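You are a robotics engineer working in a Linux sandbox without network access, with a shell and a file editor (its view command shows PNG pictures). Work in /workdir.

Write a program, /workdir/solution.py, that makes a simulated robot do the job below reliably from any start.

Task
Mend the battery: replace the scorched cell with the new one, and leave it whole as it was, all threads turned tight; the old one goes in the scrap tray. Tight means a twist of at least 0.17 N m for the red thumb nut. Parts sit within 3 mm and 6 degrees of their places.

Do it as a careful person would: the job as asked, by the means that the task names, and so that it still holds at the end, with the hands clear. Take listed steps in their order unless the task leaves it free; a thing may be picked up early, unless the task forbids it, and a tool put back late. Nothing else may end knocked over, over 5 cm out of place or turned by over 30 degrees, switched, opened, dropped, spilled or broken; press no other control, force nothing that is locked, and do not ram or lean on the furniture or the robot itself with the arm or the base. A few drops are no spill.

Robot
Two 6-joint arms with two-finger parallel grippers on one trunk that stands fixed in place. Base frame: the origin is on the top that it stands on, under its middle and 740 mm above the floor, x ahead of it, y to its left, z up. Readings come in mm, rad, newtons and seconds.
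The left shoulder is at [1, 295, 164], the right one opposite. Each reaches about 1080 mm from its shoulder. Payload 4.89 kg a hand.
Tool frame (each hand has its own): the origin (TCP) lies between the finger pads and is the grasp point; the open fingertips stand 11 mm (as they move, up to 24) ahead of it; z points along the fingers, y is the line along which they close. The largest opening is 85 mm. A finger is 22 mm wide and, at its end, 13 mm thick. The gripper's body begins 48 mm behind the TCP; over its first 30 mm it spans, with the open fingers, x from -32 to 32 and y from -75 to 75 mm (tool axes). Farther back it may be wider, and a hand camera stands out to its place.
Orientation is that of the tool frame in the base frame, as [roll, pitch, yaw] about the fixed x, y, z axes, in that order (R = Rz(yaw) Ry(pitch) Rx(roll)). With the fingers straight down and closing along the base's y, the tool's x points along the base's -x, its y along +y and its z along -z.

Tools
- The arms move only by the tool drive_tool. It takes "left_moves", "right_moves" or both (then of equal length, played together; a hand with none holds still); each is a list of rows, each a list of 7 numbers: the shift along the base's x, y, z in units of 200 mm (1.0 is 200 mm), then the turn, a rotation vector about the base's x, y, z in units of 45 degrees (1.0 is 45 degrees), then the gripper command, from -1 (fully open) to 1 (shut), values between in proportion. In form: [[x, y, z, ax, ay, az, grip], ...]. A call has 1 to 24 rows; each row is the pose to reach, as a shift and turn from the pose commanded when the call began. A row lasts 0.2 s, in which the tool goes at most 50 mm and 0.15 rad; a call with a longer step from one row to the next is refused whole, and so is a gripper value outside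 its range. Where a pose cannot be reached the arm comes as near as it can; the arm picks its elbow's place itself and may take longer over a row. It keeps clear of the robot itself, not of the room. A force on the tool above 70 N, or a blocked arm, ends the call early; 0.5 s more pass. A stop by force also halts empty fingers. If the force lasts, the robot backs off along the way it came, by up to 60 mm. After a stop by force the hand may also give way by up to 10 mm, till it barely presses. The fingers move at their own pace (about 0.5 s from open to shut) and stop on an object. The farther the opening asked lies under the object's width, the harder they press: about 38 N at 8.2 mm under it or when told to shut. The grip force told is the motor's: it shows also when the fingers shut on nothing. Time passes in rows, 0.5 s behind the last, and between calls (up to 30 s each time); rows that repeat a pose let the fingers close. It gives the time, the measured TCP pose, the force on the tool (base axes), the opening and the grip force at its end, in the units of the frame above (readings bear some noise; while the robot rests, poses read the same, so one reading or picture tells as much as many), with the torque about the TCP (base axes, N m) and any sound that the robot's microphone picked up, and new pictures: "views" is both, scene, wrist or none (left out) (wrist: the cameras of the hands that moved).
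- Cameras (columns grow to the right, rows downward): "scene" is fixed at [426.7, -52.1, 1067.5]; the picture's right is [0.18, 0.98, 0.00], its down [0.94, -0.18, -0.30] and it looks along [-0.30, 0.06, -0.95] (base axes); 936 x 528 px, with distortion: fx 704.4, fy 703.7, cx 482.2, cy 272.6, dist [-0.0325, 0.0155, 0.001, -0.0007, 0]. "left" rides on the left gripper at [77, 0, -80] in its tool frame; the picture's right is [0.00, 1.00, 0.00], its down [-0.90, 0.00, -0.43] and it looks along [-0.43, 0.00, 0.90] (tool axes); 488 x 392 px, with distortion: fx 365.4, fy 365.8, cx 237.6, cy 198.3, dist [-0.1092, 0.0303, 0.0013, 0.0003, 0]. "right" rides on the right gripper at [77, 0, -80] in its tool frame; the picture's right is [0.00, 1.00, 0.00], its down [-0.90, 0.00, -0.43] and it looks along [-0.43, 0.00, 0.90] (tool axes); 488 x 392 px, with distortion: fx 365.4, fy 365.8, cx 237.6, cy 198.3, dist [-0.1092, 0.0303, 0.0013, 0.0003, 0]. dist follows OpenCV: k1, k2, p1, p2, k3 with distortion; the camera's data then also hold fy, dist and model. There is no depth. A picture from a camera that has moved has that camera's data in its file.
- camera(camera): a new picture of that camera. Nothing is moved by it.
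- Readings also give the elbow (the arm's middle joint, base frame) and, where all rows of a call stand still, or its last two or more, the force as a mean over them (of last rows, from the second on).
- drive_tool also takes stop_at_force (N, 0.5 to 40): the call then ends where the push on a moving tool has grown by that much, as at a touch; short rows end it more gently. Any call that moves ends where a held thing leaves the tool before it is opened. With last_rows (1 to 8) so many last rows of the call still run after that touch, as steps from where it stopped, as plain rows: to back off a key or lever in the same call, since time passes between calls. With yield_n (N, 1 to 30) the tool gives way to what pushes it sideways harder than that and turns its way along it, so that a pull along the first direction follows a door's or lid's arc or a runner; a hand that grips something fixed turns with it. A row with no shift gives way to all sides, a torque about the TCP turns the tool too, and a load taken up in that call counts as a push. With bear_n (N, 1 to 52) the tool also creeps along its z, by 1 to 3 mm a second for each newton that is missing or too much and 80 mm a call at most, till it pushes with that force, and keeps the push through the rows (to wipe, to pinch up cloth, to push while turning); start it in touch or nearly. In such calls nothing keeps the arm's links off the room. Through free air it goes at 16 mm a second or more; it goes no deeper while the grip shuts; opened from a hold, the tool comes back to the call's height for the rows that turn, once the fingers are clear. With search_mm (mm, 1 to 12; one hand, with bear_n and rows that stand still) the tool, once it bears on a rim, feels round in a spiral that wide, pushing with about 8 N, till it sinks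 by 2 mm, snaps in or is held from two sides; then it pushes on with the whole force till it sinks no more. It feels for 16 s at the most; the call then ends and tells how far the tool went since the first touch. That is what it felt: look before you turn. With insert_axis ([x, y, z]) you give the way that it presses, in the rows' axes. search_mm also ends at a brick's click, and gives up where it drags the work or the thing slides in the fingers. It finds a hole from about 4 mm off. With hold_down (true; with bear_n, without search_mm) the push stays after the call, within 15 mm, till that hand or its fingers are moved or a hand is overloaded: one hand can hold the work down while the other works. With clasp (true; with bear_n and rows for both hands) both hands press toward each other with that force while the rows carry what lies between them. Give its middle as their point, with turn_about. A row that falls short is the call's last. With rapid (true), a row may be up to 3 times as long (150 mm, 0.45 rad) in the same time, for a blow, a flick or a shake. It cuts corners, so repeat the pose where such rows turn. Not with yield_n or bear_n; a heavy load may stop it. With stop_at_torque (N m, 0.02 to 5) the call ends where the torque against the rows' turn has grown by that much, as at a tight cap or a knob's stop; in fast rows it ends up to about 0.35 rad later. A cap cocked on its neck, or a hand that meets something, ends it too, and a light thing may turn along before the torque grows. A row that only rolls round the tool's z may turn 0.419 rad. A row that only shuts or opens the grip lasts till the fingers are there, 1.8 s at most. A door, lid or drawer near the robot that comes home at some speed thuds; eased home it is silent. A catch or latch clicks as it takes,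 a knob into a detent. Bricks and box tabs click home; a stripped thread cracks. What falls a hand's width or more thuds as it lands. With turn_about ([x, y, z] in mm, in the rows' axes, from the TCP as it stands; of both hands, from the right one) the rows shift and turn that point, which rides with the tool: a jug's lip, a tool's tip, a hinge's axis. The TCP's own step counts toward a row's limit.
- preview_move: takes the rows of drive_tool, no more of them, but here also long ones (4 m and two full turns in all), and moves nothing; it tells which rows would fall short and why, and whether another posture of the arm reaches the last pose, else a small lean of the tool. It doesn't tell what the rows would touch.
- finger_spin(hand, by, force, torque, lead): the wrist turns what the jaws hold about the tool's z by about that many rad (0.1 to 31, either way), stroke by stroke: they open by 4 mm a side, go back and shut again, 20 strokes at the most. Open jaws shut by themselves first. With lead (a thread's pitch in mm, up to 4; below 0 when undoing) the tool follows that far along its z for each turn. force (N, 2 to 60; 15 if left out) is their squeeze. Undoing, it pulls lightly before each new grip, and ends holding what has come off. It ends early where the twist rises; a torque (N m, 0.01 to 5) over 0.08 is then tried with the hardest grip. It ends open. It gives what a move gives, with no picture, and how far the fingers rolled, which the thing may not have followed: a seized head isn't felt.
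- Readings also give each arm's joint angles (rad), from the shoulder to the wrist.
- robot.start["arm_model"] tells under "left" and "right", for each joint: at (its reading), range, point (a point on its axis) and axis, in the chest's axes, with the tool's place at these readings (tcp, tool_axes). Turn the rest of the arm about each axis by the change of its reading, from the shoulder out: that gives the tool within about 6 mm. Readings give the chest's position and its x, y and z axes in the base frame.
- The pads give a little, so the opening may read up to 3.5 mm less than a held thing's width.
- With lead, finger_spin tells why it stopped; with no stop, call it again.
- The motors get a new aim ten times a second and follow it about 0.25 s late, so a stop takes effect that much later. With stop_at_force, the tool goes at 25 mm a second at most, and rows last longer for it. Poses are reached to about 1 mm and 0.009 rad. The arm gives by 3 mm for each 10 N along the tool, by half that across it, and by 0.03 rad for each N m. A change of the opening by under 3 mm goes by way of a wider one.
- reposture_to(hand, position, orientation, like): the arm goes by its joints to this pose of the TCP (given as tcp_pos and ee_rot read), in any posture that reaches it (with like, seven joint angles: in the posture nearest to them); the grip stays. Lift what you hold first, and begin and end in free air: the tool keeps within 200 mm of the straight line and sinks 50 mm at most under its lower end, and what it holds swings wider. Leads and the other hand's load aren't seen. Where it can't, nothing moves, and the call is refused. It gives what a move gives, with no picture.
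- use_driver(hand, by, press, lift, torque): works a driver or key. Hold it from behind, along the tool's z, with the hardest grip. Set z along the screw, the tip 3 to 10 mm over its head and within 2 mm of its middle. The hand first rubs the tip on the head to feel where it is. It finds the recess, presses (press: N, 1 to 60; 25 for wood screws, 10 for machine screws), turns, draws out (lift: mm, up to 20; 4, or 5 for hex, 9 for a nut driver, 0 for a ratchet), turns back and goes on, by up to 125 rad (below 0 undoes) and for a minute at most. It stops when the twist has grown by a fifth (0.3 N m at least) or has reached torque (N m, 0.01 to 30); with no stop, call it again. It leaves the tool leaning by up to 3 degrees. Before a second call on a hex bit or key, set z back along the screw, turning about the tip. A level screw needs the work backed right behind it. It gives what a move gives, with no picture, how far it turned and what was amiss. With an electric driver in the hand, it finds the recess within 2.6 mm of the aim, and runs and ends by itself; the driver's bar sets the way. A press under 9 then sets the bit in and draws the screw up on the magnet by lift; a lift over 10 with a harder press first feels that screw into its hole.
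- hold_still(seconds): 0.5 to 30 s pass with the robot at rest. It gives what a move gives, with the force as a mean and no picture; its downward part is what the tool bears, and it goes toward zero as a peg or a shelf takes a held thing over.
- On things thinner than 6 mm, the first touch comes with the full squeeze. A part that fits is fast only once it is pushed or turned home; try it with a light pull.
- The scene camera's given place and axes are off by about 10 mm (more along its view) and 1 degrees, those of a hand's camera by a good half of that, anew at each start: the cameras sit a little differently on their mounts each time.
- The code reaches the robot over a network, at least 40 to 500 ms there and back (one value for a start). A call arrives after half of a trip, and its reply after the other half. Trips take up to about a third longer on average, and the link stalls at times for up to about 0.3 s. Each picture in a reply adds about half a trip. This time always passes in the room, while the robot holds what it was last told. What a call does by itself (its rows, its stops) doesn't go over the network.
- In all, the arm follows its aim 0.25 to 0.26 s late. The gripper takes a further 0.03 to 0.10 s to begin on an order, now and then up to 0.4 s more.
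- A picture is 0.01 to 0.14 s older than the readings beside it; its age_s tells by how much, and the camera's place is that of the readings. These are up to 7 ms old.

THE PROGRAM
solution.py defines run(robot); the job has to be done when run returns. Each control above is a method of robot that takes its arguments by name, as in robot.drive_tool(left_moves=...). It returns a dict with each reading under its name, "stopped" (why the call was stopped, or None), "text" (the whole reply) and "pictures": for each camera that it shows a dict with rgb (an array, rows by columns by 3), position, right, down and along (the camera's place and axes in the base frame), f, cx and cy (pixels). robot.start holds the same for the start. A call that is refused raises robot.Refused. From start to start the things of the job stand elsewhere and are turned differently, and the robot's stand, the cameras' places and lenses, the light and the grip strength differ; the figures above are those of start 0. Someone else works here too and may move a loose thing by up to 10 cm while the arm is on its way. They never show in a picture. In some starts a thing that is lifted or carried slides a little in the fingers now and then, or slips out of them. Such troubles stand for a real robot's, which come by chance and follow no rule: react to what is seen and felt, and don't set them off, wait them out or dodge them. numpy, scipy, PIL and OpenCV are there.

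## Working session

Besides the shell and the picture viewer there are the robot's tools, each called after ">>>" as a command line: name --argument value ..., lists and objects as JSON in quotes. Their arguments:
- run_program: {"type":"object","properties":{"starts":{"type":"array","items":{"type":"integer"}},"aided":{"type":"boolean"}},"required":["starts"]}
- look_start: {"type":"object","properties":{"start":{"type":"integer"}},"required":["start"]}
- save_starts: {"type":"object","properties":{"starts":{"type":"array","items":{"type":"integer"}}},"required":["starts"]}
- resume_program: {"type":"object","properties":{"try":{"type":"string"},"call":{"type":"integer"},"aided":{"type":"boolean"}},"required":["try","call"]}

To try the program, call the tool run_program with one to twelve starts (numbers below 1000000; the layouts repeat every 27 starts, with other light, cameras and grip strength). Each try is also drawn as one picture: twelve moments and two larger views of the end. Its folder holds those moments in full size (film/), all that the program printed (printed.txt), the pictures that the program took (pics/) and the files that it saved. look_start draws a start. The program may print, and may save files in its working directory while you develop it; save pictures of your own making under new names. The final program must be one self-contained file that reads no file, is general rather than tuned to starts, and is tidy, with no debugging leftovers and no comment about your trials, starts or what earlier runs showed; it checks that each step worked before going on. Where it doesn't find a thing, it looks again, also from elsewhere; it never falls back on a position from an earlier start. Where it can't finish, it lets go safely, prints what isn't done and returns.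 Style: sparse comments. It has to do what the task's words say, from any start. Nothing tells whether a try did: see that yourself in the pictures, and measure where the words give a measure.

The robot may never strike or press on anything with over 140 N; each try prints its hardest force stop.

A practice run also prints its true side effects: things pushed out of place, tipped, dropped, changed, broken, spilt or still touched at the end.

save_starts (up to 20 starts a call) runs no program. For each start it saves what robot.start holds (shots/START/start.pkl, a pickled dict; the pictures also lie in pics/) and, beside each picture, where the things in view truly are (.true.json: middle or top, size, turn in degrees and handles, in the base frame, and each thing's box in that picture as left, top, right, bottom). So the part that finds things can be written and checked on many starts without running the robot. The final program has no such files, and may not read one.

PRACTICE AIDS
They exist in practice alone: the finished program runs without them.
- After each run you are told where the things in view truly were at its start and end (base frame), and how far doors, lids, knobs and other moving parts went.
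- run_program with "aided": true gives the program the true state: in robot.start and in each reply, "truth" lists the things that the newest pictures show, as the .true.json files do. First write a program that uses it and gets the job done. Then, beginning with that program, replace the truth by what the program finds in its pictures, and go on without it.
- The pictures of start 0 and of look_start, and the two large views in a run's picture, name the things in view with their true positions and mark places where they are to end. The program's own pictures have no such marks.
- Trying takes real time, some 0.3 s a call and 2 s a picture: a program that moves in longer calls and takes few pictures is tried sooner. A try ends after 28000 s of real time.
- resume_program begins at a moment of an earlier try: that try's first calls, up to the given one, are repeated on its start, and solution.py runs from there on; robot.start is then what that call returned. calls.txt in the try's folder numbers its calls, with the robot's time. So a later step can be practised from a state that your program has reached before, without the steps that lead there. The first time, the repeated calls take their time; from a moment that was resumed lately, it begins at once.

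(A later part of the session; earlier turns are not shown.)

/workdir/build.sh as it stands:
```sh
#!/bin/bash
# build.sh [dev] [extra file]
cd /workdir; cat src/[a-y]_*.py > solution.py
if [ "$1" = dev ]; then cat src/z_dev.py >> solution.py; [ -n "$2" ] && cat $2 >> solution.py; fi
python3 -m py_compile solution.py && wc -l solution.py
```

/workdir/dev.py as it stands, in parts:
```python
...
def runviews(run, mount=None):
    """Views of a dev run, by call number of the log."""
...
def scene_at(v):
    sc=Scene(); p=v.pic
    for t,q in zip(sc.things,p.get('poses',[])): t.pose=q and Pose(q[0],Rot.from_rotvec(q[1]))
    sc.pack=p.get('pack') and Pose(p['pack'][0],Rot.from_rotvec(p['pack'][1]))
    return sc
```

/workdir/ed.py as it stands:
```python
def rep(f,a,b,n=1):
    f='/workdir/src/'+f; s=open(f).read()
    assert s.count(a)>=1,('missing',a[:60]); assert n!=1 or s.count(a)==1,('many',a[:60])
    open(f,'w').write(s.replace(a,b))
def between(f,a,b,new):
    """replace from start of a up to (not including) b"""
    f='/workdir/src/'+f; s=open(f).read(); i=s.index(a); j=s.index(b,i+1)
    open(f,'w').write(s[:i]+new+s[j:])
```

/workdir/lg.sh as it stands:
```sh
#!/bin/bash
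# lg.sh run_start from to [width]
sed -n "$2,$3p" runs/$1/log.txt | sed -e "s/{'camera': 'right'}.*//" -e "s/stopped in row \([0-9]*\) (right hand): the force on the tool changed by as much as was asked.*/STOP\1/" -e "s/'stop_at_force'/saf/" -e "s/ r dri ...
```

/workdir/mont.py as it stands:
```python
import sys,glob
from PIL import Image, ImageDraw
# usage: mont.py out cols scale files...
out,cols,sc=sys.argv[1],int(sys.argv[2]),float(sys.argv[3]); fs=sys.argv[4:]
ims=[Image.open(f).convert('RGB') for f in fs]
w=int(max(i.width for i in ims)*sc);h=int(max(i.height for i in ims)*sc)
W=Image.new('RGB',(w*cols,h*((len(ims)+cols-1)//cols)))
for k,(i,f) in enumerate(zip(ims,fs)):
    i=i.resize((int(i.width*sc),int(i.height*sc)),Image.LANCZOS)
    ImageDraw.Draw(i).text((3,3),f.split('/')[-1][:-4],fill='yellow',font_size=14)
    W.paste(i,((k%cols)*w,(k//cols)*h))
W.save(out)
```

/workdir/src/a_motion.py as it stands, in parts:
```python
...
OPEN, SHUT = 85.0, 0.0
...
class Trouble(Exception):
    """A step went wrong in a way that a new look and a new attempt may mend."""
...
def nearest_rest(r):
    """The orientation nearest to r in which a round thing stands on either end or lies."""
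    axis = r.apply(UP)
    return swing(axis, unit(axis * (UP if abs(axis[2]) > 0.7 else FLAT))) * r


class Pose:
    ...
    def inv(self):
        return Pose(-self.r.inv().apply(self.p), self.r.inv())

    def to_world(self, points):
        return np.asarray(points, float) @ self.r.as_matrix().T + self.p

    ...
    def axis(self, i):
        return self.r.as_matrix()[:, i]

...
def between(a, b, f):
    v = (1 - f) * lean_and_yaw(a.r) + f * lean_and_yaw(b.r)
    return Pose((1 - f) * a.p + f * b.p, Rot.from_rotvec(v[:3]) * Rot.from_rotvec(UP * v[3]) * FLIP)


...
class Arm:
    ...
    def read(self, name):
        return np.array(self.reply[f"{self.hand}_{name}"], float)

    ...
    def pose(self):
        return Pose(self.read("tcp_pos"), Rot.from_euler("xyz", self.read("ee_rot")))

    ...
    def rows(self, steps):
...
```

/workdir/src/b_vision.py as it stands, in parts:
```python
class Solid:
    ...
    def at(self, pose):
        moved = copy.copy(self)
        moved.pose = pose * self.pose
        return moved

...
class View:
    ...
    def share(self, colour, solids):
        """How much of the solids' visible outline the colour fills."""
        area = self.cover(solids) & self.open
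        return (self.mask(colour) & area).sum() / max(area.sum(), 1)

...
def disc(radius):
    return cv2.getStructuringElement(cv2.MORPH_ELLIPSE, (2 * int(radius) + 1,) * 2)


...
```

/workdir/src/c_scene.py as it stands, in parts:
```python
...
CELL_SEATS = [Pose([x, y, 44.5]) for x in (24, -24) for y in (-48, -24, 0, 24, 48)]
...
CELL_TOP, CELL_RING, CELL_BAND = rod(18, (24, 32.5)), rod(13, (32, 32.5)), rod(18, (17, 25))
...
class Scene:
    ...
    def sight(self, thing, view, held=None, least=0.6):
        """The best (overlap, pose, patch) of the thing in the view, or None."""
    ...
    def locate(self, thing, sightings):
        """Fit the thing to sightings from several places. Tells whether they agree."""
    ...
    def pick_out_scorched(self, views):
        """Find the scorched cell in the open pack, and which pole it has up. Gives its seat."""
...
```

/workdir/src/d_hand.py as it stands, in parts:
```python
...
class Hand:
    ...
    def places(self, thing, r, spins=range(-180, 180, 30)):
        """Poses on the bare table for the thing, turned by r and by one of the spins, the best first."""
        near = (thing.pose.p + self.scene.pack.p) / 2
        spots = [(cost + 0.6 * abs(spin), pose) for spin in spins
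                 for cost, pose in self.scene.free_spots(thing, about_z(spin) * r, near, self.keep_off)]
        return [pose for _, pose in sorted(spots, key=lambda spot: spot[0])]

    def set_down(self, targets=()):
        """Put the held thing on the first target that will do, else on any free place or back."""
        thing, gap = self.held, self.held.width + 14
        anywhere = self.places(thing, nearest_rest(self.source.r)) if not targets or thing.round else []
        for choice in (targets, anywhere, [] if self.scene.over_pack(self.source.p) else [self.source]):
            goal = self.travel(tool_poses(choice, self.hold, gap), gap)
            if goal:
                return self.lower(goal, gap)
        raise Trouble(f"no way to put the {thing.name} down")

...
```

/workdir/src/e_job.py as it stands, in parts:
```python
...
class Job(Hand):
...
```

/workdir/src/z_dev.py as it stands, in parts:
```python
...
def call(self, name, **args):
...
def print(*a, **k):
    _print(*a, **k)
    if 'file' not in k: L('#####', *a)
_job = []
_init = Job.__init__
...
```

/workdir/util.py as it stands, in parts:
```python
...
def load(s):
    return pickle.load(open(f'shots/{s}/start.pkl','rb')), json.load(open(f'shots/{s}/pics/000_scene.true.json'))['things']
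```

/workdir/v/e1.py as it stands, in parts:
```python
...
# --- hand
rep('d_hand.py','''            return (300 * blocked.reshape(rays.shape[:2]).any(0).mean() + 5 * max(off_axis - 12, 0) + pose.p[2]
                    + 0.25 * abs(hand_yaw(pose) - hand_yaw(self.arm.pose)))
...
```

```bash
cd /workdir; cat > v/e2.py <<'EOF'
from ed import *
rep('d_hand.py','''        anywhere = self.places(thing, nearest_rest(self.source.r)) if not targets or thing.round else []
''','''        anywhere = self.places(thing, nearest_rest(self.source.r))
''')
EOF
python3 v/e2.py; cat > v/t_nut.py <<'EOF'
from dev import *
import sys
# replay every pair of consecutive open-hand views that sighted a nut
for run in sys.argv[1:]:
    eye,V=runviews(run); log=open(f'runs/{run}/log.txt').read().split('\n')
    last=[]; cam=None
    for l in log:
        w=l.split()
        if len(w)>3 and w[3]=='camer': cam=int(w[1])
        if "> sight ('nut'" in l and 'None' not in l: last.append(cam)
        if "> locate ('nut'" in l:
            a,b=last[-2:]; sc=scene_at(V[b]); p=np.array([float(x) for x in l.split("'[")[1].split(']')[0].split()])
            nut=min(sc.nuts,key=lambda n: np.linalg.norm(n.pose.p-p) if n.pose else 0)
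            t=time.time(); S=[sc.sight(nut,V[k]) for k in (a,b)]; t1=time.time()-t
            if not all(S): print(run,a,b,'no sight'); continue
            ok=sc.locate(nut,S); tr=min([t for t in V[b].pic['truth'] if 'nut' in t['name'] and 'goal' not in t['name']],key=lambda t:np.linalg.norm(t['centre']-p))
            print(run,a,b,ok,(nut.pose.to_world([0,0,-3])-tr['centre']).round(1),'z %.0f'%tr['centre'][2],'tilt %.0f true %s'%(np.degrees(np.arccos(np.clip(nut.pose.axis(2)[2],-1,1))),tr['tilt']),'%.1f %.1f s'%(t1,time.time()-t-t1))
EOF
python3 v/t_nut.py 016_start11 016_start13 016_start5 016_start7 016_start8; cat > v/t_sc.py <<'EOF'
from dev import *
for run,ns in (('016_start2',(196,199,203,206)),('016_start25',(125,128,132,135)),('016_start13',(145,148)),('016_start5',(125,128)),('016_start11',(144,147))):
    eye,V=runviews(run)
    for k in range(0,len(ns),2):
        vs=[V[n] for n in ns[k:k+2]]; sc=scene_at(vs[0]); s=sc.pick_out_scorched(vs)
        print(run,s.p,sc.plus_up,np.round([max(v.share('green',[CELL_TOP.at(sc.pack*s)]) for v in vs) for s in CELL_SEATS],2))
EOF
python3 v/t_sc.py
```

```text
016_start11 338 341 True [ 0.2 -0.6  0. ] z 8 tilt 0 true 0 0.7 1.2 s
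016_start13 293 296 True [0.1 0.3 0. ] z 8 tilt 0 true 0 0.7 1.3 s
016_start13 340 343 True [ 0.1 -0.4  0.2] z 92 tilt 0 true 0 2.3 0.1 s
016_start13 361 364 True [-0.4  0.1  0. ] z 8 tilt 0 true 0 0.6 1.2 s
016_start13 415 418 True [-0.5  0.2  0.3] z 92 tilt 0 true 0 2.4 0.1 s
016_start5 270 273 True [ 0.1 -0.5  0. ] z 8 tilt 0 true 0 0.5 0.9 s
016_start5 317 320 True [0.2 0.1 0.7] z 92 tilt 0 true 0 1.8 0.1 s
016_start5 338 341 True [-0.4 -0.8  0. ] z 8 tilt 0 true 0 0.6 1.2 s
016_start5 369 372 True [0.6 0.5 0. ] z 8 tilt 0 true 0 0.6 0.9 s
016_start5 422 425 True [ 0.1 -0.4  0.5] z 92 tilt 0 true 0 1.7 0.2 s
016_start7 276 279 True [-0.2  0.1  0. ] z 8 tilt 0 true 0 0.7 1.3 s
016_start7 330 333 True [ 0.3 -0.4  0.4] z 92 tilt 0 true 0 2.1 0.1 s
016_start7 356 359 True [0.7 0.  0. ] z 8 tilt 0 true 0 0.6 0.9 s
016_start7 409 412 True [-0.5 -0.6  0.5] z 92 tilt 0 true 0 2.2 0.2 s
016_start8 273 276 True [-0.7 -0.5  0. ] z 8 tilt 0 true 0 0.8 1.5 s
016_start8 323 326 True [ 0.3 -0.2  0.3] z 92 tilt 0 true 0 2.2 0.1 s
016_start8 343 346 True [-0.3  0.5  0. ] z 8 tilt 0 true 0 0.7 1.1 s
016_start8 392 395 True [-0.2 -0.1  0.3] z 92 tilt 0 true 0 2.1 0.2 s
016_start2 [24.  48.  44.5] True [0.41 0.5  0.46 0.5  0.01 0.32 0.39 0.52 0.46 0.43]
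016_start2 [24.  48.  44.5] True [0.44 0.51 0.46 0.49 0.01 0.39 0.42 0.54 0.45 0.5 ]
016_start25 [24.  48.  44.5] True [0.39 0.47 0.46 0.48 0.01 0.37 0.42 0.49 0.48 0.46]
016_start25 [24.  48.  44.5] True [0.41 0.51 0.47 0.46 0.01 0.41 0.42 0.51 0.46 0.52]
016_start13 [24.  48.  44.5] True [0.41 0.5  0.47 0.51 0.01 0.38 0.43 0.53 0.45 0.41]
016_start5 [24.  48.  44.5] True [0.42 0.54 0.42 0.49 0.02 0.34 0.4  0.55 0.4  0.39]
016_start11 [24.  48.  44.5] True [0.41 0.54 0.44 0.47 0.01 0.36 0.42 0.57 0.41 0.4 ]
```

```bash
cd /workdir; cat >> src/z_dev.py <<'EOF'
import io, base64, zlib
class _P(pickle.Pickler):
    def persistent_id(self, o):
        if isinstance(o, type) and globals().get(o.__name__) is o and o.__name__ != 'Rot': return o.__name__
        if _job and o is _job[0].arm.robot: return 'robot'
        if _job and (o is _job[0].arm.reply or o is _job[0].left.reply): return 'reply'
_attempt = Job.attempt
def attempt(self, step):
    k = _state['step'] = _state.get('step', -1) + 1
    if k:
        with open('state_%d_%d.pkl' % (k, _state['n']), 'wb') as f: _P(f).dump(self.__dict__)
    return _attempt(self, step)
Job.attempt = attempt
def restore(blob, k, n, last=99):
    def init(self, robot):
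        u = pickle.Unpickler(io.BytesIO(zlib.decompress(base64.b64decode(blob))))
        u.persistent_load = lambda s: robot if s == 'robot' else robot.start if s == 'reply' else globals()[s]
        _init(self, robot); self.__dict__.update(u.load()); _job.append(self); _state['step'] = k - 1; _state['n'] = n
    Job.__init__ = init
    steps = Job.steps
    Job.steps = lambda self: steps(self)[k:last + 1]
FAULTS = []   # [thing name, step, moves since the lift, share of that move]
_move = Arm.move
def move(self, goal, *a, **k):
    job = _job[0] if _job else None
    if not (job and job.held): _state['moves'] = 0
    elif np.linalg.norm(goal.p - self.pose.p) > 15:
        _state['moves'] = _state.get('moves', 0) + 1
        for f in FAULTS:
            if f[0] == job.held.name and f[1] == _state['step'] and f[2] == _state['moves']:
                FAULTS.remove(f); start = self.pose; d = np.linalg.norm(goal.p - start.p)
                n = int(max(d / (10 if k else 40), (goal.r * start.r.inv()).magnitude() / 0.12)) + 1
                i = max(int(round(n * f[3])), 1)
                if i > 18: _move(self, between(start, goal, (i - 18) / n))
                self.call('drive_tool', **self.rows([(between(start, goal, min(j / n, 1)), SHUT if j < i else job.held.width + 12) for j in range(max(i - 17, 1), i + 3)]))
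                self.call('drive_tool', **self.rows([(self.pose, SHUT)])); self.gap_aim = SHUT
                print('INJECTED drop', f, self.pose.p); raise Trouble('the fingers have lost their hold')
    return _move(self, goal, *a, **k)
Arm.move = move
EOF
cat > mkres.py <<'EOF'
# mkres.py RUN step last 'python lines' -> builds dev solution that resumes at that step; prints the call
import sys,glob,base64,zlib,os
run,k,last=sys.argv[1],int(sys.argv[2]),int(sys.argv[3]); f=glob.glob(f'/workdir/runs/{run}/state_{k}_*.pkl')[0]; n=int(f.split('_')[-1][:-4])
open('/workdir/v/res.py','w').write(f"\nrestore({base64.b64encode(zlib.compress(open(f,'rb').read()))!r}, {k}, {n}, {last})\n"+'\n'.join(sys.argv[4:])+'\n')
os.system('/workdir/build.sh dev /workdir/v/res.py'); print('resume',run,'call',n)
EOF
./build.sh dev
```

```text
1523 solution.py
```

>>> run_program --starts '[2,18,25,19,12,20,24,15]' --aided true

```text
start 2: the program ran to its end; ended at 929 s after 445 calls; force stops 0; side effects: none; picture: runs/018_start2/film.png
truly, at the start (base frame, mm): green cell middle [154.0, -128.0, 45.0], turned 90.0 degrees; green cell middle [154.0, -104.0, 45.0], turned 90.0 degrees; green cell middle [154.0, -80.0, 45.0], turned 90.0 degrees; green cell middle [154.0, -56.0, 45.0], turned 90.0 degrees; new cell middle [154.0, 53.0, 9.0], turned 1.0 degrees; orange pack lid middle [130.0, -80.0, 91.0], turned 90.0 degrees; red thumb nut middle [130.0, -120.0, 92.0], turned 90.0 degrees; red thumb nut middle [130.0, -40.0, 92.0], turned 90.0 degrees; scorched cell middle [154.0, -32.0, 45.0], turned 90.0 degrees; scrap tray top [30.0, 169.0, 4.0], turned 110.0 degrees
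truly, at the end (base frame, mm): green cell middle [153.0, -129.0, 45.0], turned 90.0 degrees; green cell middle [153.0, -105.0, 45.0], turned 90.0 degrees; green cell middle [154.0, -81.0, 45.0], turned 88.0 degrees; green cell middle [155.0, -56.0, 45.0], turned 89.0 degrees; new cell middle [155.0, -32.0, 45.0], turned 1.0 degrees; orange pack lid middle [130.0, -79.0, 91.0], turned 89.0 degrees; red thumb nut middle [129.0, -120.0, 92.0], turned 69.0 degrees; red thumb nut middle [131.0, -40.0, 92.0], turned 121.0 degrees; scorched cell middle [29.0, 168.0, 37.0], turned 130.0 degrees; scrap tray top [30.0, 169.0, 4.0], turned 110.0 degrees; cell holder middle [130.0, -80.0, 54.0], turned 89.0 degrees
Done: find the pack.
Done: get the new cell ready.
Done: take the first nut off.
Done: take the second nut off.
Done: take the lid off.
Done: find the scorched cell.
Done: put the scorched cell in the scrap tray.
Done: put the new cell in.
Done: put the lid on.
The nut holds 0.26 N m.
Done: screw the first nut tight.
The nut holds 0.24 N m.
Done: screw the second nut tight.
The nut holds 0.30 N m.
Done: check the first nut again.
Done: withdraw the hand.

start 18: the program ran to its end; ended at 637 s after 791 calls; force stops 0; side effects: none; picture: runs/018_start18/film.png
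truly, at the start (base frame, mm): green cell middle [154.0, -28.0, 45.0], turned 90.0 degrees; green cell middle [154.0, -4.0, 45.0], turned 90.0 degrees; green cell middle [154.0, 20.0, 45.0], turned 90.0 degrees; green cell middle [154.0, 44.0, 45.0], turned 90.0 degrees; new cell middle [175.0, 153.0, 9.0], turned 2.0 degrees; orange pack lid middle [130.0, 20.0, 91.0], turned 90.0 degrees; red thumb nut middle [130.0, -20.0, 92.0], turned 90.0 degrees; red thumb nut middle [130.0, 60.0, 92.0], turned 90.0 degrees; scorched cell middle [154.0, 68.0, 45.0], turned 90.0 degrees; scrap tray top [73.0, 221.0, 4.0], turned 87.0 degrees; green sample tube middle [245.0, 563.0, 42.0], turned 90.0 degrees; purple sample tube middle [245.0, 619.0, 42.0], turned 90.0 degrees; red sample tube middle [245.0, 675.0, 42.0], turned 90.0 degrees; cell holder middle [130.0, 20.0, 54.0], turned 90.0 degrees
truly, at the end (base frame, mm): green cell middle [154.0, -28.0, 45.0], turned 90.0 degrees; green cell middle [154.0, -4.0, 45.0], turned 90.0 degrees; green cell middle [154.0, 20.0, 45.0], turned 90.0 degrees; green cell middle [154.0, 44.0, 45.0], turned 90.0 degrees; new cell middle [166.0, -136.0, 9.0], turned 110.0 degrees; green cell middle [106.0, -28.0, 45.0], turned 90.0 degrees; orange pack lid middle [130.0, 20.0, 91.0], turned 90.0 degrees; red thumb nut middle [130.0, -20.0, 92.0], turned 90.0 degrees; red thumb nut middle [130.0, 60.0, 92.0], turned 90.0 degrees; scorched cell middle [154.0, 68.0, 45.0], turned 90.0 degrees; scrap tray top [73.0, 221.0, 4.0], turned 86.0 degrees; cell holder middle [130.0, 20.0, 54.0], turned 90.0 degrees
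Done: find the pack.
Trouble: the fingers have lost their hold.
Trouble: a pose was not reached.
Trouble: the new cell is not where it was.
Trouble: the new cell could not be stood upright.
Trouble: the new cell could not be stood upright.
Trouble: the fingers have lost their hold.
Stopped, as the step failed again and again. Not done: get the new cell ready; take the first nut off; take the second nut off; take the lid off; find the scorched cell; put the scorched cell in the scrap tray; put the new cell in; put the lid on; screw the first nut tight; screw the second nut tight; check the first nut again; withdraw the hand.

start 25: the program ran to its end; ended at 493 s after 203 calls; force stops 0; side effects: none; picture: runs/018_start25/film.png
truly, at the start (base frame, mm): green cell middle [104.0, -178.0, 45.0], turned 90.0 degrees; green cell middle [104.0, -154.0, 45.0], turned 90.0 degrees; green cell middle [104.0, -130.0, 45.0], turned 90.0 degrees; green cell middle [104.0, -106.0, 45.0], turned 90.0 degrees; new cell middle [-21.0, -182.0, 33.0], turned -67.0 degrees; green cell middle [56.0, -106.0, 45.0], turned 90.0 degrees; green cell middle [56.0, -82.0, 45.0], turned 90.0 degrees; orange pack lid middle [80.0, -130.0, 91.0], turned 90.0 degrees; red thumb nut middle [80.0, -170.0, 92.0], turned 90.0 degrees; red thumb nut middle [80.0, -90.0, 92.0], turned 90.0 degrees; scorched cell middle [104.0, -82.0, 45.0], turned 90.0 degrees; scrap tray top [87.0, 142.0, 4.0], turned 78.0 degrees
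truly, at the end (base frame, mm): green cell middle [105.0, -178.0, 45.0], turned 90.0 degrees; green cell middle [105.0, -154.0, 45.0], turned 90.0 degrees; green cell middle [104.0, -130.0, 45.0], turned 91.0 degrees; green cell middle [104.0, -105.0, 45.0], turned 91.0 degrees; new cell middle [-21.0, -182.0, 33.0], turned -67.0 degrees; green cell middle [57.0, -179.0, 45.0], turned 90.0 degrees; green cell middle [56.0, -155.0, 45.0], turned 91.0 degrees; green cell middle [56.0, -131.0, 45.0], turned 91.0 degrees; green cell middle [56.0, -106.0, 45.0], turned 91.0 degrees; green cell middle [55.0, -82.0, 45.0], turned 91.0 degrees; orange pack lid middle [215.0, -130.0, 14.0], turned 90.0 degrees; red thumb nut middle [194.0, -25.0, 8.0], turned 66.0 degrees; red thumb nut middle [231.0, 26.0, 8.0], turned 62.0 degrees; scorched cell middle [104.0, -82.0, 45.0], turned 91.0 degrees; scrap tray top [87.0, 142.0, 4.0], turned 78.0 degrees; cell holder middle [80.0, -130.0, 54.0], turned 91.0 degrees
Done: find the pack.
Done: get the new cell ready.
Done: take the first nut off.
Done: take the second nut off.
Done: take the lid off.
Done: find the scorched cell.
Trouble: the scorched cell is out of reach.
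Trouble: the scorched cell is out of reach.
Trouble: the scorched cell is out of reach.
Trouble: the scorched cell is out of reach.
Trouble: the scorched cell is out of reach.
Trouble: the scorched cell is out of reach.
Stopped, as the step failed again and again. Not done: put the scorched cell in the scrap tray; put the new cell in; put the lid on; screw the first nut tight; screw the second nut tight; check the first nut again; withdraw the hand.

start 19: the program ran to its end; ended at 1027 s after 605 calls; force stops 0; side effects: none; picture: runs/018_start19/film.png
truly, at the start (base frame, mm): green cell middle [154.0, -128.0, 45.0], turned 90.0 degrees; green cell middle [154.0, -104.0, 45.0], turned 90.0 degrees; green cell middle [154.0, -80.0, 45.0], turned 90.0 degrees; green cell middle [154.0, -56.0, 45.0], turned 90.0 degrees; new cell middle [87.0, -264.0, 33.0], turned 153.0 degrees; green cell middle [106.0, -32.0, 45.0], turned 90.0 degrees; orange pack lid middle [130.0, -80.0, 91.0], turned 90.0 degrees; red thumb nut middle [130.0, -120.0, 92.0], turned 90.0 degrees; red thumb nut middle [130.0, -40.0, 92.0], turned 90.0 degrees; scorched cell middle [154.0, -32.0, 45.0], turned 90.0 degrees; scrap tray top [83.0, 121.0, 4.0], turned 86.0 degrees
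truly, at the end (base frame, mm): green cell middle [155.0, -127.0, 45.0], turned 90.0 degrees; green cell middle [155.0, -103.0, 45.0], turned 90.0 degrees; green cell middle [155.0, -79.0, 45.0], turned 90.0 degrees; green cell middle [155.0, -55.0, 45.0], turned 90.0 degrees; new cell middle [155.0, -31.0, 45.0], turned 108.0 degrees; green cell middle [107.0, -31.0, 45.0], turned 90.0 degrees; orange pack lid middle [131.0, -79.0, 91.0], turned 90.0 degrees; red thumb nut middle [281.0, 75.0, 8.0], turned 59.0 degrees; scorched cell middle [84.0, 120.0, 37.0], turned 131.0 degrees; scrap tray top [83.0, 121.0, 4.0], turned 86.0 degrees; cell holder middle [131.0, -79.0, 54.0], turned 90.0 degrees; scrap tray middle [83.0, 121.0, 15.0], turned 86.0 degrees
Done: find the pack.
Done: get the new cell ready.
Done: take the first nut off.
Done: take the second nut off.
Trouble: the fingers have lost their hold.
Done: take the lid off.
Done: find the scorched cell.
Done: put the scorched cell in the scrap tray.
Done: put the new cell in.
Done: put the lid on.
Trouble: the nut has not run down.
Trouble: the nut was not found.
Trouble: the nut was not found.
Trouble: the nut was not found.
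Trouble: the nut was not found.
Trouble: the nut was not found.
Stopped, as the step failed again and again. Not done: screw the first nut tight; screw the second nut tight; check the first nut again; withdraw the hand.

start 12: the program ran to its end; ended at 912 s after 396 calls; force stops 0; side effects: none; picture: runs/018_start12/film.png
truly, at the start (base frame, mm): green cell middle [154.0, -128.0, 45.0], turned 90.0 degrees; green cell middle [154.0, -104.0, 45.0], turned 90.0 degrees; green cell middle [154.0, -80.0, 45.0], turned 90.0 degrees; green cell middle [154.0, -56.0, 45.0], turned 90.0 degrees; new cell middle [237.0, 108.0, 37.0], turned 18.0 degrees; green cell middle [106.0, -56.0, 45.0], turned 90.0 degrees; green cell middle [106.0, -32.0, 45.0], turned 90.0 degrees; orange pack lid middle [130.0, -80.0, 91.0], turned 90.0 degrees; red thumb nut middle [130.0, -120.0, 92.0], turned 90.0 degrees; red thumb nut middle [130.0, -40.0, 92.0], turned 90.0 degrees; scorched cell middle [154.0, -32.0, 45.0], turned 90.0 degrees; scrap tray top [80.0, 190.0, 4.0], turned 67.0 degrees
truly, at the end (base frame, mm): green cell middle [153.0, -129.0, 45.0], turned 90.0 degrees; green cell middle [153.0, -105.0, 45.0], turned 91.0 degrees; green cell middle [154.0, -81.0, 45.0], turned 90.0 degrees; green cell middle [155.0, -56.0, 45.0], turned 91.0 degrees; new cell middle [155.0, -32.0, 45.0], turned -29.0 degrees; green cell middle [106.0, -56.0, 45.0], turned 89.0 degrees; green cell middle [107.0, -32.0, 45.0], turned 89.0 degrees; orange pack lid middle [130.0, -80.0, 91.0], turned 88.0 degrees; red thumb nut middle [129.0, -120.0, 92.0], turned 49.0 degrees; red thumb nut middle [131.0, -40.0, 92.0], turned 102.0 degrees; scorched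 cell middle [80.0, 189.0, 37.0], turned 131.0 degrees; scrap tray top [80.0, 190.0, 4.0], turned 67.0 degrees; cell holder middle [130.0, -80.0, 54.0], turned 89.0 degrees; scrap tray middle [80.0, 190.0, 15.0], turned 67.0 degrees
Done: find the pack.
Done: get the new cell ready.
Done: take the first nut off.
Done: take the second nut off.
Done: take the lid off.
Done: find the scorched cell.
Done: put the scorched cell in the scrap tray.
Done: put the new cell in.
Done: put the lid on.
The nut holds 0.24 N m.
Done: screw the first nut tight.
The nut holds 0.29 N m.
Done: screw the second nut tight.
The nut holds 0.28 N m.
Done: check the first nut again.
Done: withdraw the hand.

start 20: the program ran to its end; ended at 45 s after 37 calls; force stops 0; side effects: none; picture: runs/018_start20/film.png
truly, at the start (base frame, mm): green cell middle [154.0, -78.0, 45.0], turned 90.0 degrees; green cell middle [154.0, -54.0, 45.0], turned 90.0 degrees; green cell middle [154.0, -30.0, 45.0], turned 90.0 degrees; green cell middle [154.0, -6.0, 45.0], turned 90.0 degrees; new cell middle [75.0, -190.0, 33.0], turned 20.0 degrees; orange pack lid middle [130.0, -30.0, 91.0], turned 90.0 degrees; red thumb nut middle [130.0, -70.0, 92.0], turned 90.0 degrees; red thumb nut middle [130.0, 10.0, 92.0], turned 90.0 degrees; scorched cell middle [154.0, 18.0, 45.0], turned 90.0 degrees; scrap tray top [126.0, 175.0, 4.0], turned 91.0 degrees
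truly, at the end (base frame, mm): green cell middle [154.0, -78.0, 45.0], turned 90.0 degrees; green cell middle [154.0, -54.0, 45.0], turned 90.0 degrees; green cell middle [154.0, -30.0, 45.0], turned 90.0 degrees; green cell middle [154.0, -6.0, 45.0], turned 90.0 degrees; new cell middle [75.0, -190.0, 33.0], turned 20.0 degrees; orange pack lid middle [130.0, -30.0, 91.0], turned 90.0 degrees; red thumb nut middle [130.0, -70.0, 92.0], turned 90.0 degrees; red thumb nut middle [130.0, 10.0, 92.0], turned 90.0 degrees; scorched cell middle [154.0, 18.0, 45.0], turned 90.0 degrees; scrap tray top [126.0, 175.0, 4.0], turned 91.0 degrees; cell holder middle [130.0, -30.0, 54.0], turned 90.0 degrees; scrap tray middle [126.0, 175.0, 15.0], turned 91.0 degrees
Done: find the pack.
Trouble: stopped in row 7 (right hand): the arm was blocked (forearm on something outside); the commanded pose is now the measured one.
Trouble: stopped in row 3 (right hand): the arm was blocked (forearm on something outside); the commanded pose is now the measured one.
Trouble: stopped in row 1 (right hand): the arm was blocked (forearm on something outside); the commanded pose is now the measured one.
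Trouble: stopped in row 1 (right hand): the arm was blocked (forearm on something outside); the commanded pose is now the measured one.
Trouble: stopped in row 2 (right hand): the arm was blocked (forearm on something outside); the commanded pose is now the measured one.
Trouble: stopped in row 2 (right hand): the arm was blocked (forearm on something outside); the commanded pose is now the measured one.
Stopped, as the step failed again and again. Not done: get the new cell ready; take the first nut off; take the second nut off; take the lid off; find the scorched cell; put the scorched cell in the scrap tray; put the new cell in; put the lid on; screw the first nut tight; screw the second nut tight; check the first nut again; withdraw the hand.

start 24: the program ran to its end; ended at 947 s after 448 calls; force stops 0; side effects: none; picture: runs/018_start24/film.png
truly, at the start (base frame, mm): green cell middle [154.0, -128.0, 45.0], turned 90.0 degrees; green cell middle [154.0, -104.0, 45.0], turned 90.0 degrees; green cell middle [154.0, -80.0, 45.0], turned 90.0 degrees; green cell middle [154.0, -56.0, 45.0], turned 90.0 degrees; new cell middle [55.0, 55.0, 33.0], turned -22.0 degrees; orange pack lid middle [130.0, -80.0, 91.0], turned 90.0 degrees; red thumb nut middle [130.0, -120.0, 92.0], turned 90.0 degrees; red thumb nut middle [130.0, -40.0, 92.0], turned 90.0 degrees; scorched cell middle [154.0, -32.0, 45.0], turned 90.0 degrees; scrap tray top [125.0, 180.0, 4.0], turned 89.0 degrees
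truly, at the end (base frame, mm): green cell middle [153.0, -128.0, 45.0], turned 90.0 degrees; green cell middle [153.0, -104.0, 45.0], turned 91.0 degrees; green cell middle [154.0, -80.0, 45.0], turned 90.0 degrees; green cell middle [154.0, -56.0, 45.0], turned 89.0 degrees; new cell middle [155.0, -32.0, 45.0], turned -62.0 degrees; orange pack lid middle [130.0, -79.0, 91.0], turned 88.0 degrees; red thumb nut middle [129.0, -120.0, 92.0], turned 58.0 degrees; red thumb nut middle [131.0, -40.0, 92.0], turned 79.0 degrees; scorched cell middle [126.0, 181.0, 37.0], turned 129.0 degrees; scrap tray top [125.0, 180.0, 4.0], turned 89.0 degrees; cell holder middle [130.0, -80.0, 54.0], turned 89.0 degrees; scrap tray middle [125.0, 180.0, 15.0], turned 89.0 degrees
Done: find the pack.
Done: get the new cell ready.
Done: take the first nut off.
Done: take the second nut off.
Done: take the lid off.
Done: find the scorched cell.
Done: put the scorched cell in the scrap tray.
Done: put the new cell in.
Done: put the lid on.
The nut holds 0.24 N m.
Done: screw the first nut tight.
The nut holds 0.25 N m.
Done: screw the second nut tight.
The nut holds 0.27 N m.
Done: check the first nut again.
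Done: withdraw the hand.

start 15: the program ran to its end; ended at 841 s after 372 calls; force stops 0; side effects: none; picture: runs/018_start15/film.png
truly, at the start (base frame, mm): green cell middle [154.0, -178.0, 45.0], turned 90.0 degrees; green cell middle [154.0, -154.0, 45.0], turned 90.0 degrees; green cell middle [154.0, -130.0, 45.0], turned 90.0 degrees; green cell middle [154.0, -106.0, 45.0], turned 90.0 degrees; new cell middle [238.0, -172.0, 33.0], turned -82.0 degrees; green cell middle [106.0, -82.0, 45.0], turned 90.0 degrees; orange pack lid middle [130.0, -130.0, 91.0], turned 90.0 degrees; red thumb nut middle [130.0, -170.0, 92.0], turned 90.0 degrees; red thumb nut middle [130.0, -90.0, 92.0], turned 90.0 degrees; scorched cell middle [154.0, -82.0, 45.0], turned 90.0 degrees
truly, at the end (base frame, mm): green cell middle [154.0, -179.0, 45.0], turned 90.0 degrees; green cell middle [154.0, -155.0, 45.0], turned 90.0 degrees; green cell middle [155.0, -131.0, 45.0], turned 90.0 degrees; green cell middle [155.0, -106.0, 45.0], turned 90.0 degrees; new cell middle [155.0, -82.0, 45.0], turned -106.0 degrees; green cell middle [107.0, -81.0, 45.0], turned 90.0 degrees; orange pack lid middle [130.0, -130.0, 91.0], turned 89.0 degrees; red thumb nut middle [130.0, -170.0, 92.0], turned 22.0 degrees; red thumb nut middle [131.0, -90.0, 92.0], turned 124.0 degrees; scorched cell middle [134.0, 149.0, 37.0], turned 130.0 degrees; scrap tray top [134.0, 149.0, 4.0], turned 68.0 degrees; cell holder middle [130.0, -130.0, 54.0], turned 89.0 degrees; scrap tray middle [134.0, 149.0, 15.0], turned 68.0 degrees
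Done: find the pack.
Done: get the new cell ready.
Done: take the first nut off.
Done: take the second nut off.
Done: take the lid off.
Done: find the scorched cell.
Done: put the scorched cell in the scrap tray.
Done: put the new cell in.
Done: put the lid on.
The nut holds 0.22 N m.
Done: screw the first nut tight.
The nut holds 0.22 N m.
Done: screw the second nut tight.
The nut holds 0.25 N m.
Done: check the first nut again.
Done: withdraw the hand.
```

```bash
cd /workdir; ./lg.sh 018_start20 28 50 230; ls runs/018_start20/film
```

```text
 23.3 > sight (new cell, (0.90, [75.4 -189.4 32.5]  yaw 47))
 23.3 > sight (new cell, None)
 23.3 > sight (new cell, None)
 23.3 ##### Done: find the pack.
 27.3 19 [90.5 -154.9 148.2] yaw -148 lean 0.3 gap 85.2 F [-0.6 -1.1 0.5] Tz -0.02 stopped in row 7 (right hand): the arm was blocked (forearm on something outside); the commanded pose is now the measured one the right forearm lea
 27.3 ##### Trouble: stopped in row 7 (right hand): the arm was blocked (forearm on something outside); the commanded pose is now the measured one.
 29.9 20 {saf: 5.0} [90.2 -154.8 175.9] yaw -148 lean 0.4 gap 85.2 F [0.2 -0.5 -0.1] Tz -0.01 hardest press of base, trunk or arm so far: 89 N stops so far: 1
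 31.2 22 [87.5 -161.4 168.2] yaw -149 lean 0.4 gap 85.2 F [-0.2 0.2 0.9] Tz 0.02 stopped in row 3 (right hand): the arm was blocked (forearm on something outside); the commanded pose is now the measured one the right forearm leant
 31.2 ##### Trouble: stopped in row 3 (right hand): the arm was blocked (forearm on something outside); the commanded pose is now the measured one.
 32.2 24 [86.8 -162.9 165.1] yaw -149 lean 0.5 gap 85.2 F [1.1 0.3 -0.1] Tz 0.01 stopped in row 1 (right hand): the arm was blocked (forearm on something outside); the commanded pose is now the measured one the right forearm leant
 32.2 ##### Trouble: stopped in row 1 (right hand): the arm was blocked (forearm on something outside); the commanded pose is now the measured one.
 33.3 26 [85.7 -164.5 162.7] yaw -148 lean 0.8 gap 85.2 F [0.9 0.7 -0.7] Tz 0.01 stopped in row 1 (right hand): the arm was blocked (forearm on something outside); the commanded pose is now the measured one the right forearm leant
 33.3 ##### Trouble: stopped in row 1 (right hand): the arm was blocked (forearm on something outside); the commanded pose is now the measured one.
 35.2 27 {saf: 5.0} [85.3 -164.9 174.1] yaw -148 lean 1.6 gap 85.2 F [-1.3 -0.3 -0.9] Tz 0.02 stopped in row 7 (right hand): the arm was blocked (forearm on something outside); the commanded pose is now the measured one the right 
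 36.5 28 {saf: 5.0} [86.1 -163.9 178.1] yaw -149 lean 1.5 gap 85.2 F [0.6 -0.2 0.2] Tz 0.02 stopped in row 4 (right hand): the arm was blocked (forearm on something outside); the commanded pose is now the measured one the right fo
 37.9 29 {saf: 5.0} [85.8 -163.9 181.8] yaw -149 lean 1.6 gap 85.2 F [-1. 0.1 0.2] Tz -0.03 stopped in row 5 (right hand): the arm was blocked (forearm on something outside); the commanded pose is now the measured one the right fo
 39.1 30 {saf: 5.0} [85.6 -164.7 183.6] yaw -149 lean 1.9 gap 85.2 F [0.3 0. 0.4] Tz 0.04 stopped in row 4 (right hand): the arm was blocked (forearm on something outside); the commanded pose is now the measured one the right fore
 40.2 31 {saf: 5.0} [85.9 -164.2 184.3] yaw -149 lean 1.8 gap 85.2 F [-0.5 0.3 -0.5] Tz 0.00 stopped in row 3 (right hand): the arm was blocked (forearm on something outside); the commanded pose is now the measured one the right f
 41.3 33 [85.4 -164.9 182.5] yaw -149 lean 2.0 gap 85.2 F [1.2 0.5 -0.5] Tz -0.01 stopped in row 2 (right hand): the arm was blocked (forearm on something outside); the commanded pose is now the measured one the right forearm lean
 41.3 ##### Trouble: stopped in row 2 (right hand): the arm was blocked (forearm on something outside); the commanded pose is now the measured one.
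 42.5 35 [84.6 -166.3 179.3] yaw -149 lean 2.2 gap 85.2 F [-1. -0.1 0.1] Tz 0.04 stopped in row 2 (right hand): the arm was blocked (forearm on something outside); the commanded pose is now the measured one the right forearm leant
 42.5 ##### Trouble: stopped in row 2 (right hand): the arm was blocked (forearm on something outside); the commanded pose is now the measured one.
 45.1 37 [269.5 -81. 299.7] yaw -90 lean 0.1 gap 85.2 F [0.4 0.5 0.1] Tz 0.00 the right forearm leant on something, up to 7 N hardest press of base, trunk or arm so far: 89 N stops so far: 11
00_0s.png
01_5s.png
02_5s.png
03_12s.png
04_17s.png
05_23s.png
06_23s.png
07_30s.png
08_35s.png
09_40s.png
10_40s.png
11_45s.png
```

View /workdir/runs/018_start20/film.png

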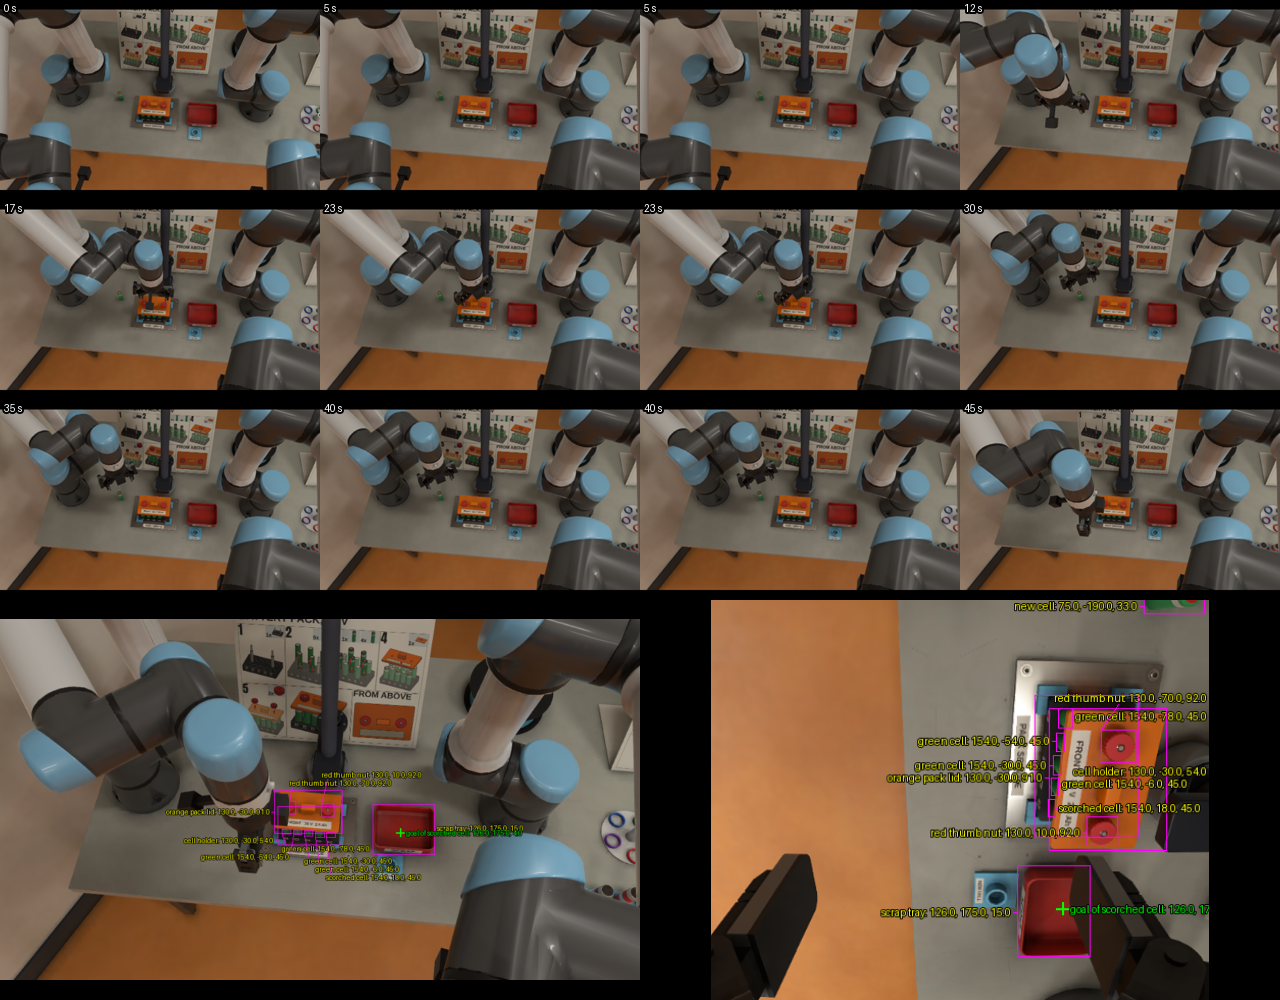

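```bash
cd /workdir; grep -m1 "blocked" runs/018_start20/log.txt | cut -c200-600; ls shots/20 shots/20/pics; python3 mont.py v/t.png 2 0.7 shots/{20,0,19,25,3,9}/pics/000_scene.png; python3 - <<'EOF'
import pickle,numpy as np
np.set_printoptions(precision=2,suppress=True,linewidth=200)
s=pickle.load(open('/workdir/shots/20/start.pkl','rb'))
print(s.keys()); print({k:np.array(v) for k,v in s['arm_model']['right'].items()}); print(s['right_elbow'],s['right_joint angles'] if 'right_joint angles' in s else '')
EOF
```

```text
is now the measured one the right forearm leant on something, up to 101 N hardest press of base, trunk or arm so far: 89 N stops so far: 1
shots/20:
pics
start.pkl

shots/20/pics:
000_left.json
000_left.png
000_left.true.json
000_right.json
000_right.png
000_right.true.json
000_scene.json
000_scene.png
000_scene.true.json
dict_keys(['stopped', 'text', 'time_s', 'left_tcp_pos', 'left_ee_rot', 'left_contact_force', 'left_wrist_torque', 'left_finger_gap', 'left_grip_force', 'left_joint angles', 'left_elbow', 'right_tcp_pos', 'right_ee_rot', 'right_contact_force', 'right_wrist_torque', 'right_finger_gap', 'right_grip_force', 'right_joint angles', 'right_elbow', 'chest position', 'chest axes', 'pictures', 'arm_model'])
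{'at': array([0.26, 0.1 , 0.  , 1.61, 1.71, 1.57, 0.26]), 'range': array([[-2.97,  2.97],
       [-1.66,  1.95],
       [ 0.  ,  0.  ],
       [ 0.03,  2.86],
       [-1.15,  4.76],
       [-2.97,  2.97],
       [-3.05,  3.05]]), 'point': array([[  60. , -420. ,    0. ],
       [  24.4, -286.7,    0. ],
       [  24.4, -286.7,    0. ],
       [ 101.2, -401.7,  422.7],
       [ 475.9, -301.5,  366.5],
       [ 443.1, -178.8,  366.5],
       [ 539.8, -153. ,  266.6]]), 'axis': array([[ 0.  ,  0.  ,  1.  ],
       [-0.26,  0.97,  0.  ],
       [ 0.  ,  0.  ,  0.  ],
       [-0.26,  0.97,  0.  ],
       [ 0.26, -0.97,  0.  ],
       [-0.97, -0.26, -0.  ],
       [ 0.  ,  0.  , -1.  ]]), 'slides': array([False, False, False, False, False, False, False]), 'tcp': array([ 539.8, -153. ,  124.5]), 'tool_axes': array([[-1.,  0., -0.],
       [ 0.,  1.,  0.],
       [ 0.,  0., -1.]])}
[102.5, -402.8, 584.6] [0.262, 0.105, 0.0, 1.609, 1.714, 1.571, 0.262]
```

View /workdir/v/t.png

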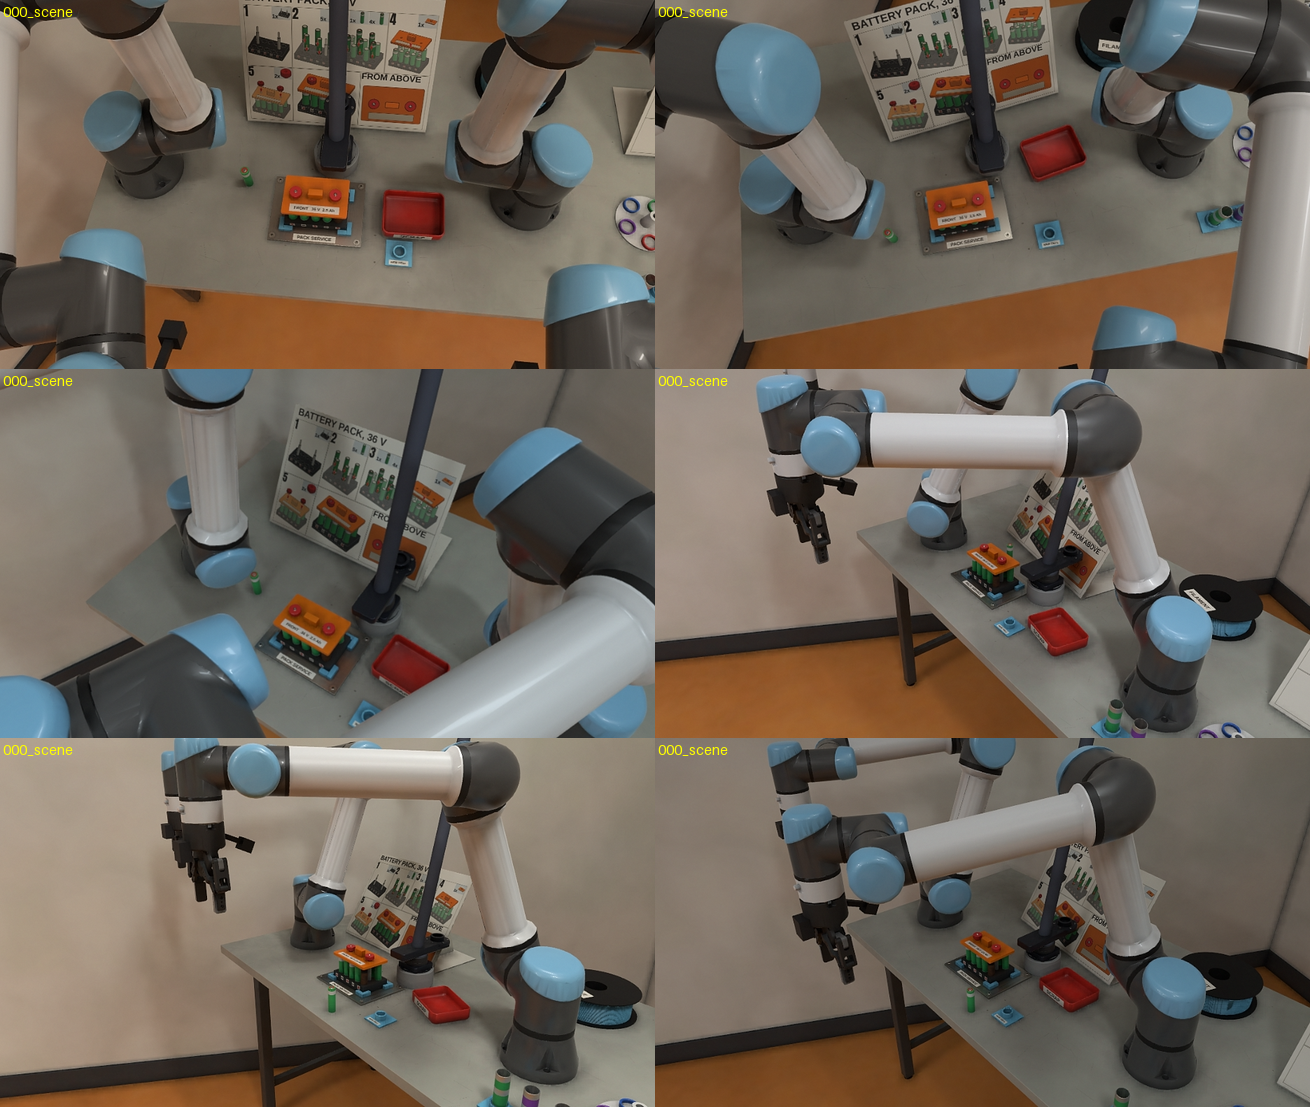

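```bash
cd /workdir; cat > v/wall.py <<'EOF'
from dev import *
import json
for s in range(0,40):
    j=json.load(open(f'shots/{s}/pics/000_scene.json')); im=np.array(Image.open(f'shots/{s}/pics/000_scene.png').convert('RGB')).astype(np.float32)/255
    h,sat,v=cv2.split(cv2.cvtColor(cv2.GaussianBlur(im,(0,0),1),cv2.COLOR_RGB2HSV))
    m=(h>12)&(h<38)&(sat>.6)&(v>.15); m=cv2.morphologyEx(m.astype(np.uint8),cv2.MORPH_OPEN,disc(3))
    vv,uu=np.nonzero(m); K=np.array([[j['f'],0,j['cx']],[0,j['fy'],j['cy']],[0,0,1]])
    q=cv2.undistortPoints(np.c_[uu,vv].astype(np.float32)[:,None],K,np.array(j['dist']))[:,0]
    R=np.array([j['right'],j['down'],j['along']]); d=np.c_[q,np.ones(len(q))]@R; c=np.array(j['position'])
    t0=c+d*(80-c[2])/d[:,2:]; keep=(t0[:,0]>260)|(t0[:,1]<-300)
    P=(c+d*(-740-c[2])/d[:,2:])[keep]
    print(s,c.round(0),[ (x,int(P[np.abs(P[:,0]-x)<25,1].min())) for x in (-200,0,200,400,600) if (np.abs(P[:,0]-x)<25).sum()>20])
EOF
python3 v/wall.py
```

```text
0 [ 427.  -52. 1068.] [(400, -724), (600, 706)]
1 [ 554.   57. 1082.] [(200, -860), (400, -962)]
2 [ 435.  -60. 1075.] [(400, -616)]
3 [895. 856. 601.] [(-200, -671), (0, -760), (200, -858), (400, -951), (600, -1043)]
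4 [ 459. -189. 1039.] [(200, -949), (400, -540), (600, 843)]
5 [610. 604. 678.] [(0, -815), (200, -913), (400, -1008), (600, -1099)]
6 [ 496.   87. 1003.] [(200, -852), (400, -157)]
7 [ 762. 1013.  544.] [(-200, -634), (0, -666), (200, -836), (400, -930), (600, -1031)]
8 [528. 478. 651.] [(0, -891), (200, -999), (400, -1093), (600, -1187)]
9 [786. 789. 776.] [(0, -756), (200, -847), (400, -935), (600, -1025)]
10 [ 412.  225. 1392.] [(200, -973), (400, -1069), (600, -1165)]
11 [ 421. -583.  494.] [(0, 8155), (200, 722), (400, 803), (600, 883)]
12 [1006.  735.  837.] [(-200, -647), (0, -771), (200, -871), (400, -964), (600, -1057)]
13 [ 390. -520.  618.] [(400, 471), (600, 546)]
14 [ 531. -402.  866.] [(200, 970), (400, 1020), (600, 1206)]
15 [ 656.  424. 1210.] [(200, -227), (400, -401), (600, -1126)]
16 [554. 976. 799.] [(200, -910), (400, -1001), (600, -1098)]
17 [ 691.  490. 1216.] [(200, -631), (400, -976), (600, -1078)]
18 [ 543.  236. 1006.] [(200, -832), (400, -926), (600, -1005)]
19 [543. 253. 914.] [(200, -267)]
20 [527.  52. 994.] [(200, -665), (400, -938)]
21 [ 497. -258.  908.] [(200, 164), (400, 256), (600, 1066)]
22 [ 587. -105. 1079.] [(200, -886), (400, -398)]
23 [672. 745. 873.] [(0, -901), (200, -980), (400, -974), (600, -1152)]
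24 [ 554.   41. 1017.] []
25 [763. 775. 789.] [(0, -885), (200, -987), (400, -1085), (600, -1183)]
26 [ 343. -159. 1112.] [(200, -511), (400, -273), (600, 25)]
27 [ 331.   72. 1090.] [(400, -947), (600, -1042)]
28 [553. 399. 878.] [(400, -679)]
29 [ 559.   67. 1054.] [(200, -918), (400, -1013)]
30 [494. 618. 652.] [(200, -869), (400, -964), (600, -5283)]
31 [957. 731. 674.] [(-200, -745), (0, -910), (200, -1012), (400, -1104), (600, -1203)]
32 [585. 579. 654.] [(200, -886), (400, -985), (600, -1079)]
33 [ 640. -331.  638.] [(0, 422), (200, 664), (400, 904)]
34 [928. 947. 509.] [(-200, -658), (0, -678), (200, -849), (400, -946), (600, -1043)]
35 [ 603. -280. 1304.] [(200, -941), (400, -407), (600, 163)]
36 [ 549. -187. 1076.] [(200, -798), (400, -224), (600, 360)]
37 [716. 893. 672.] [(-200, -747), (0, -903), (200, -1003), (400, -1094), (600, -1192)]
38 [ 754. -606.  880.] [(-200, 2715), (0, 171), (200, 323), (400, 508), (600, 693)]
39 [ 557.  -14. 1009.] [(200, -911), (400, -339)]
```

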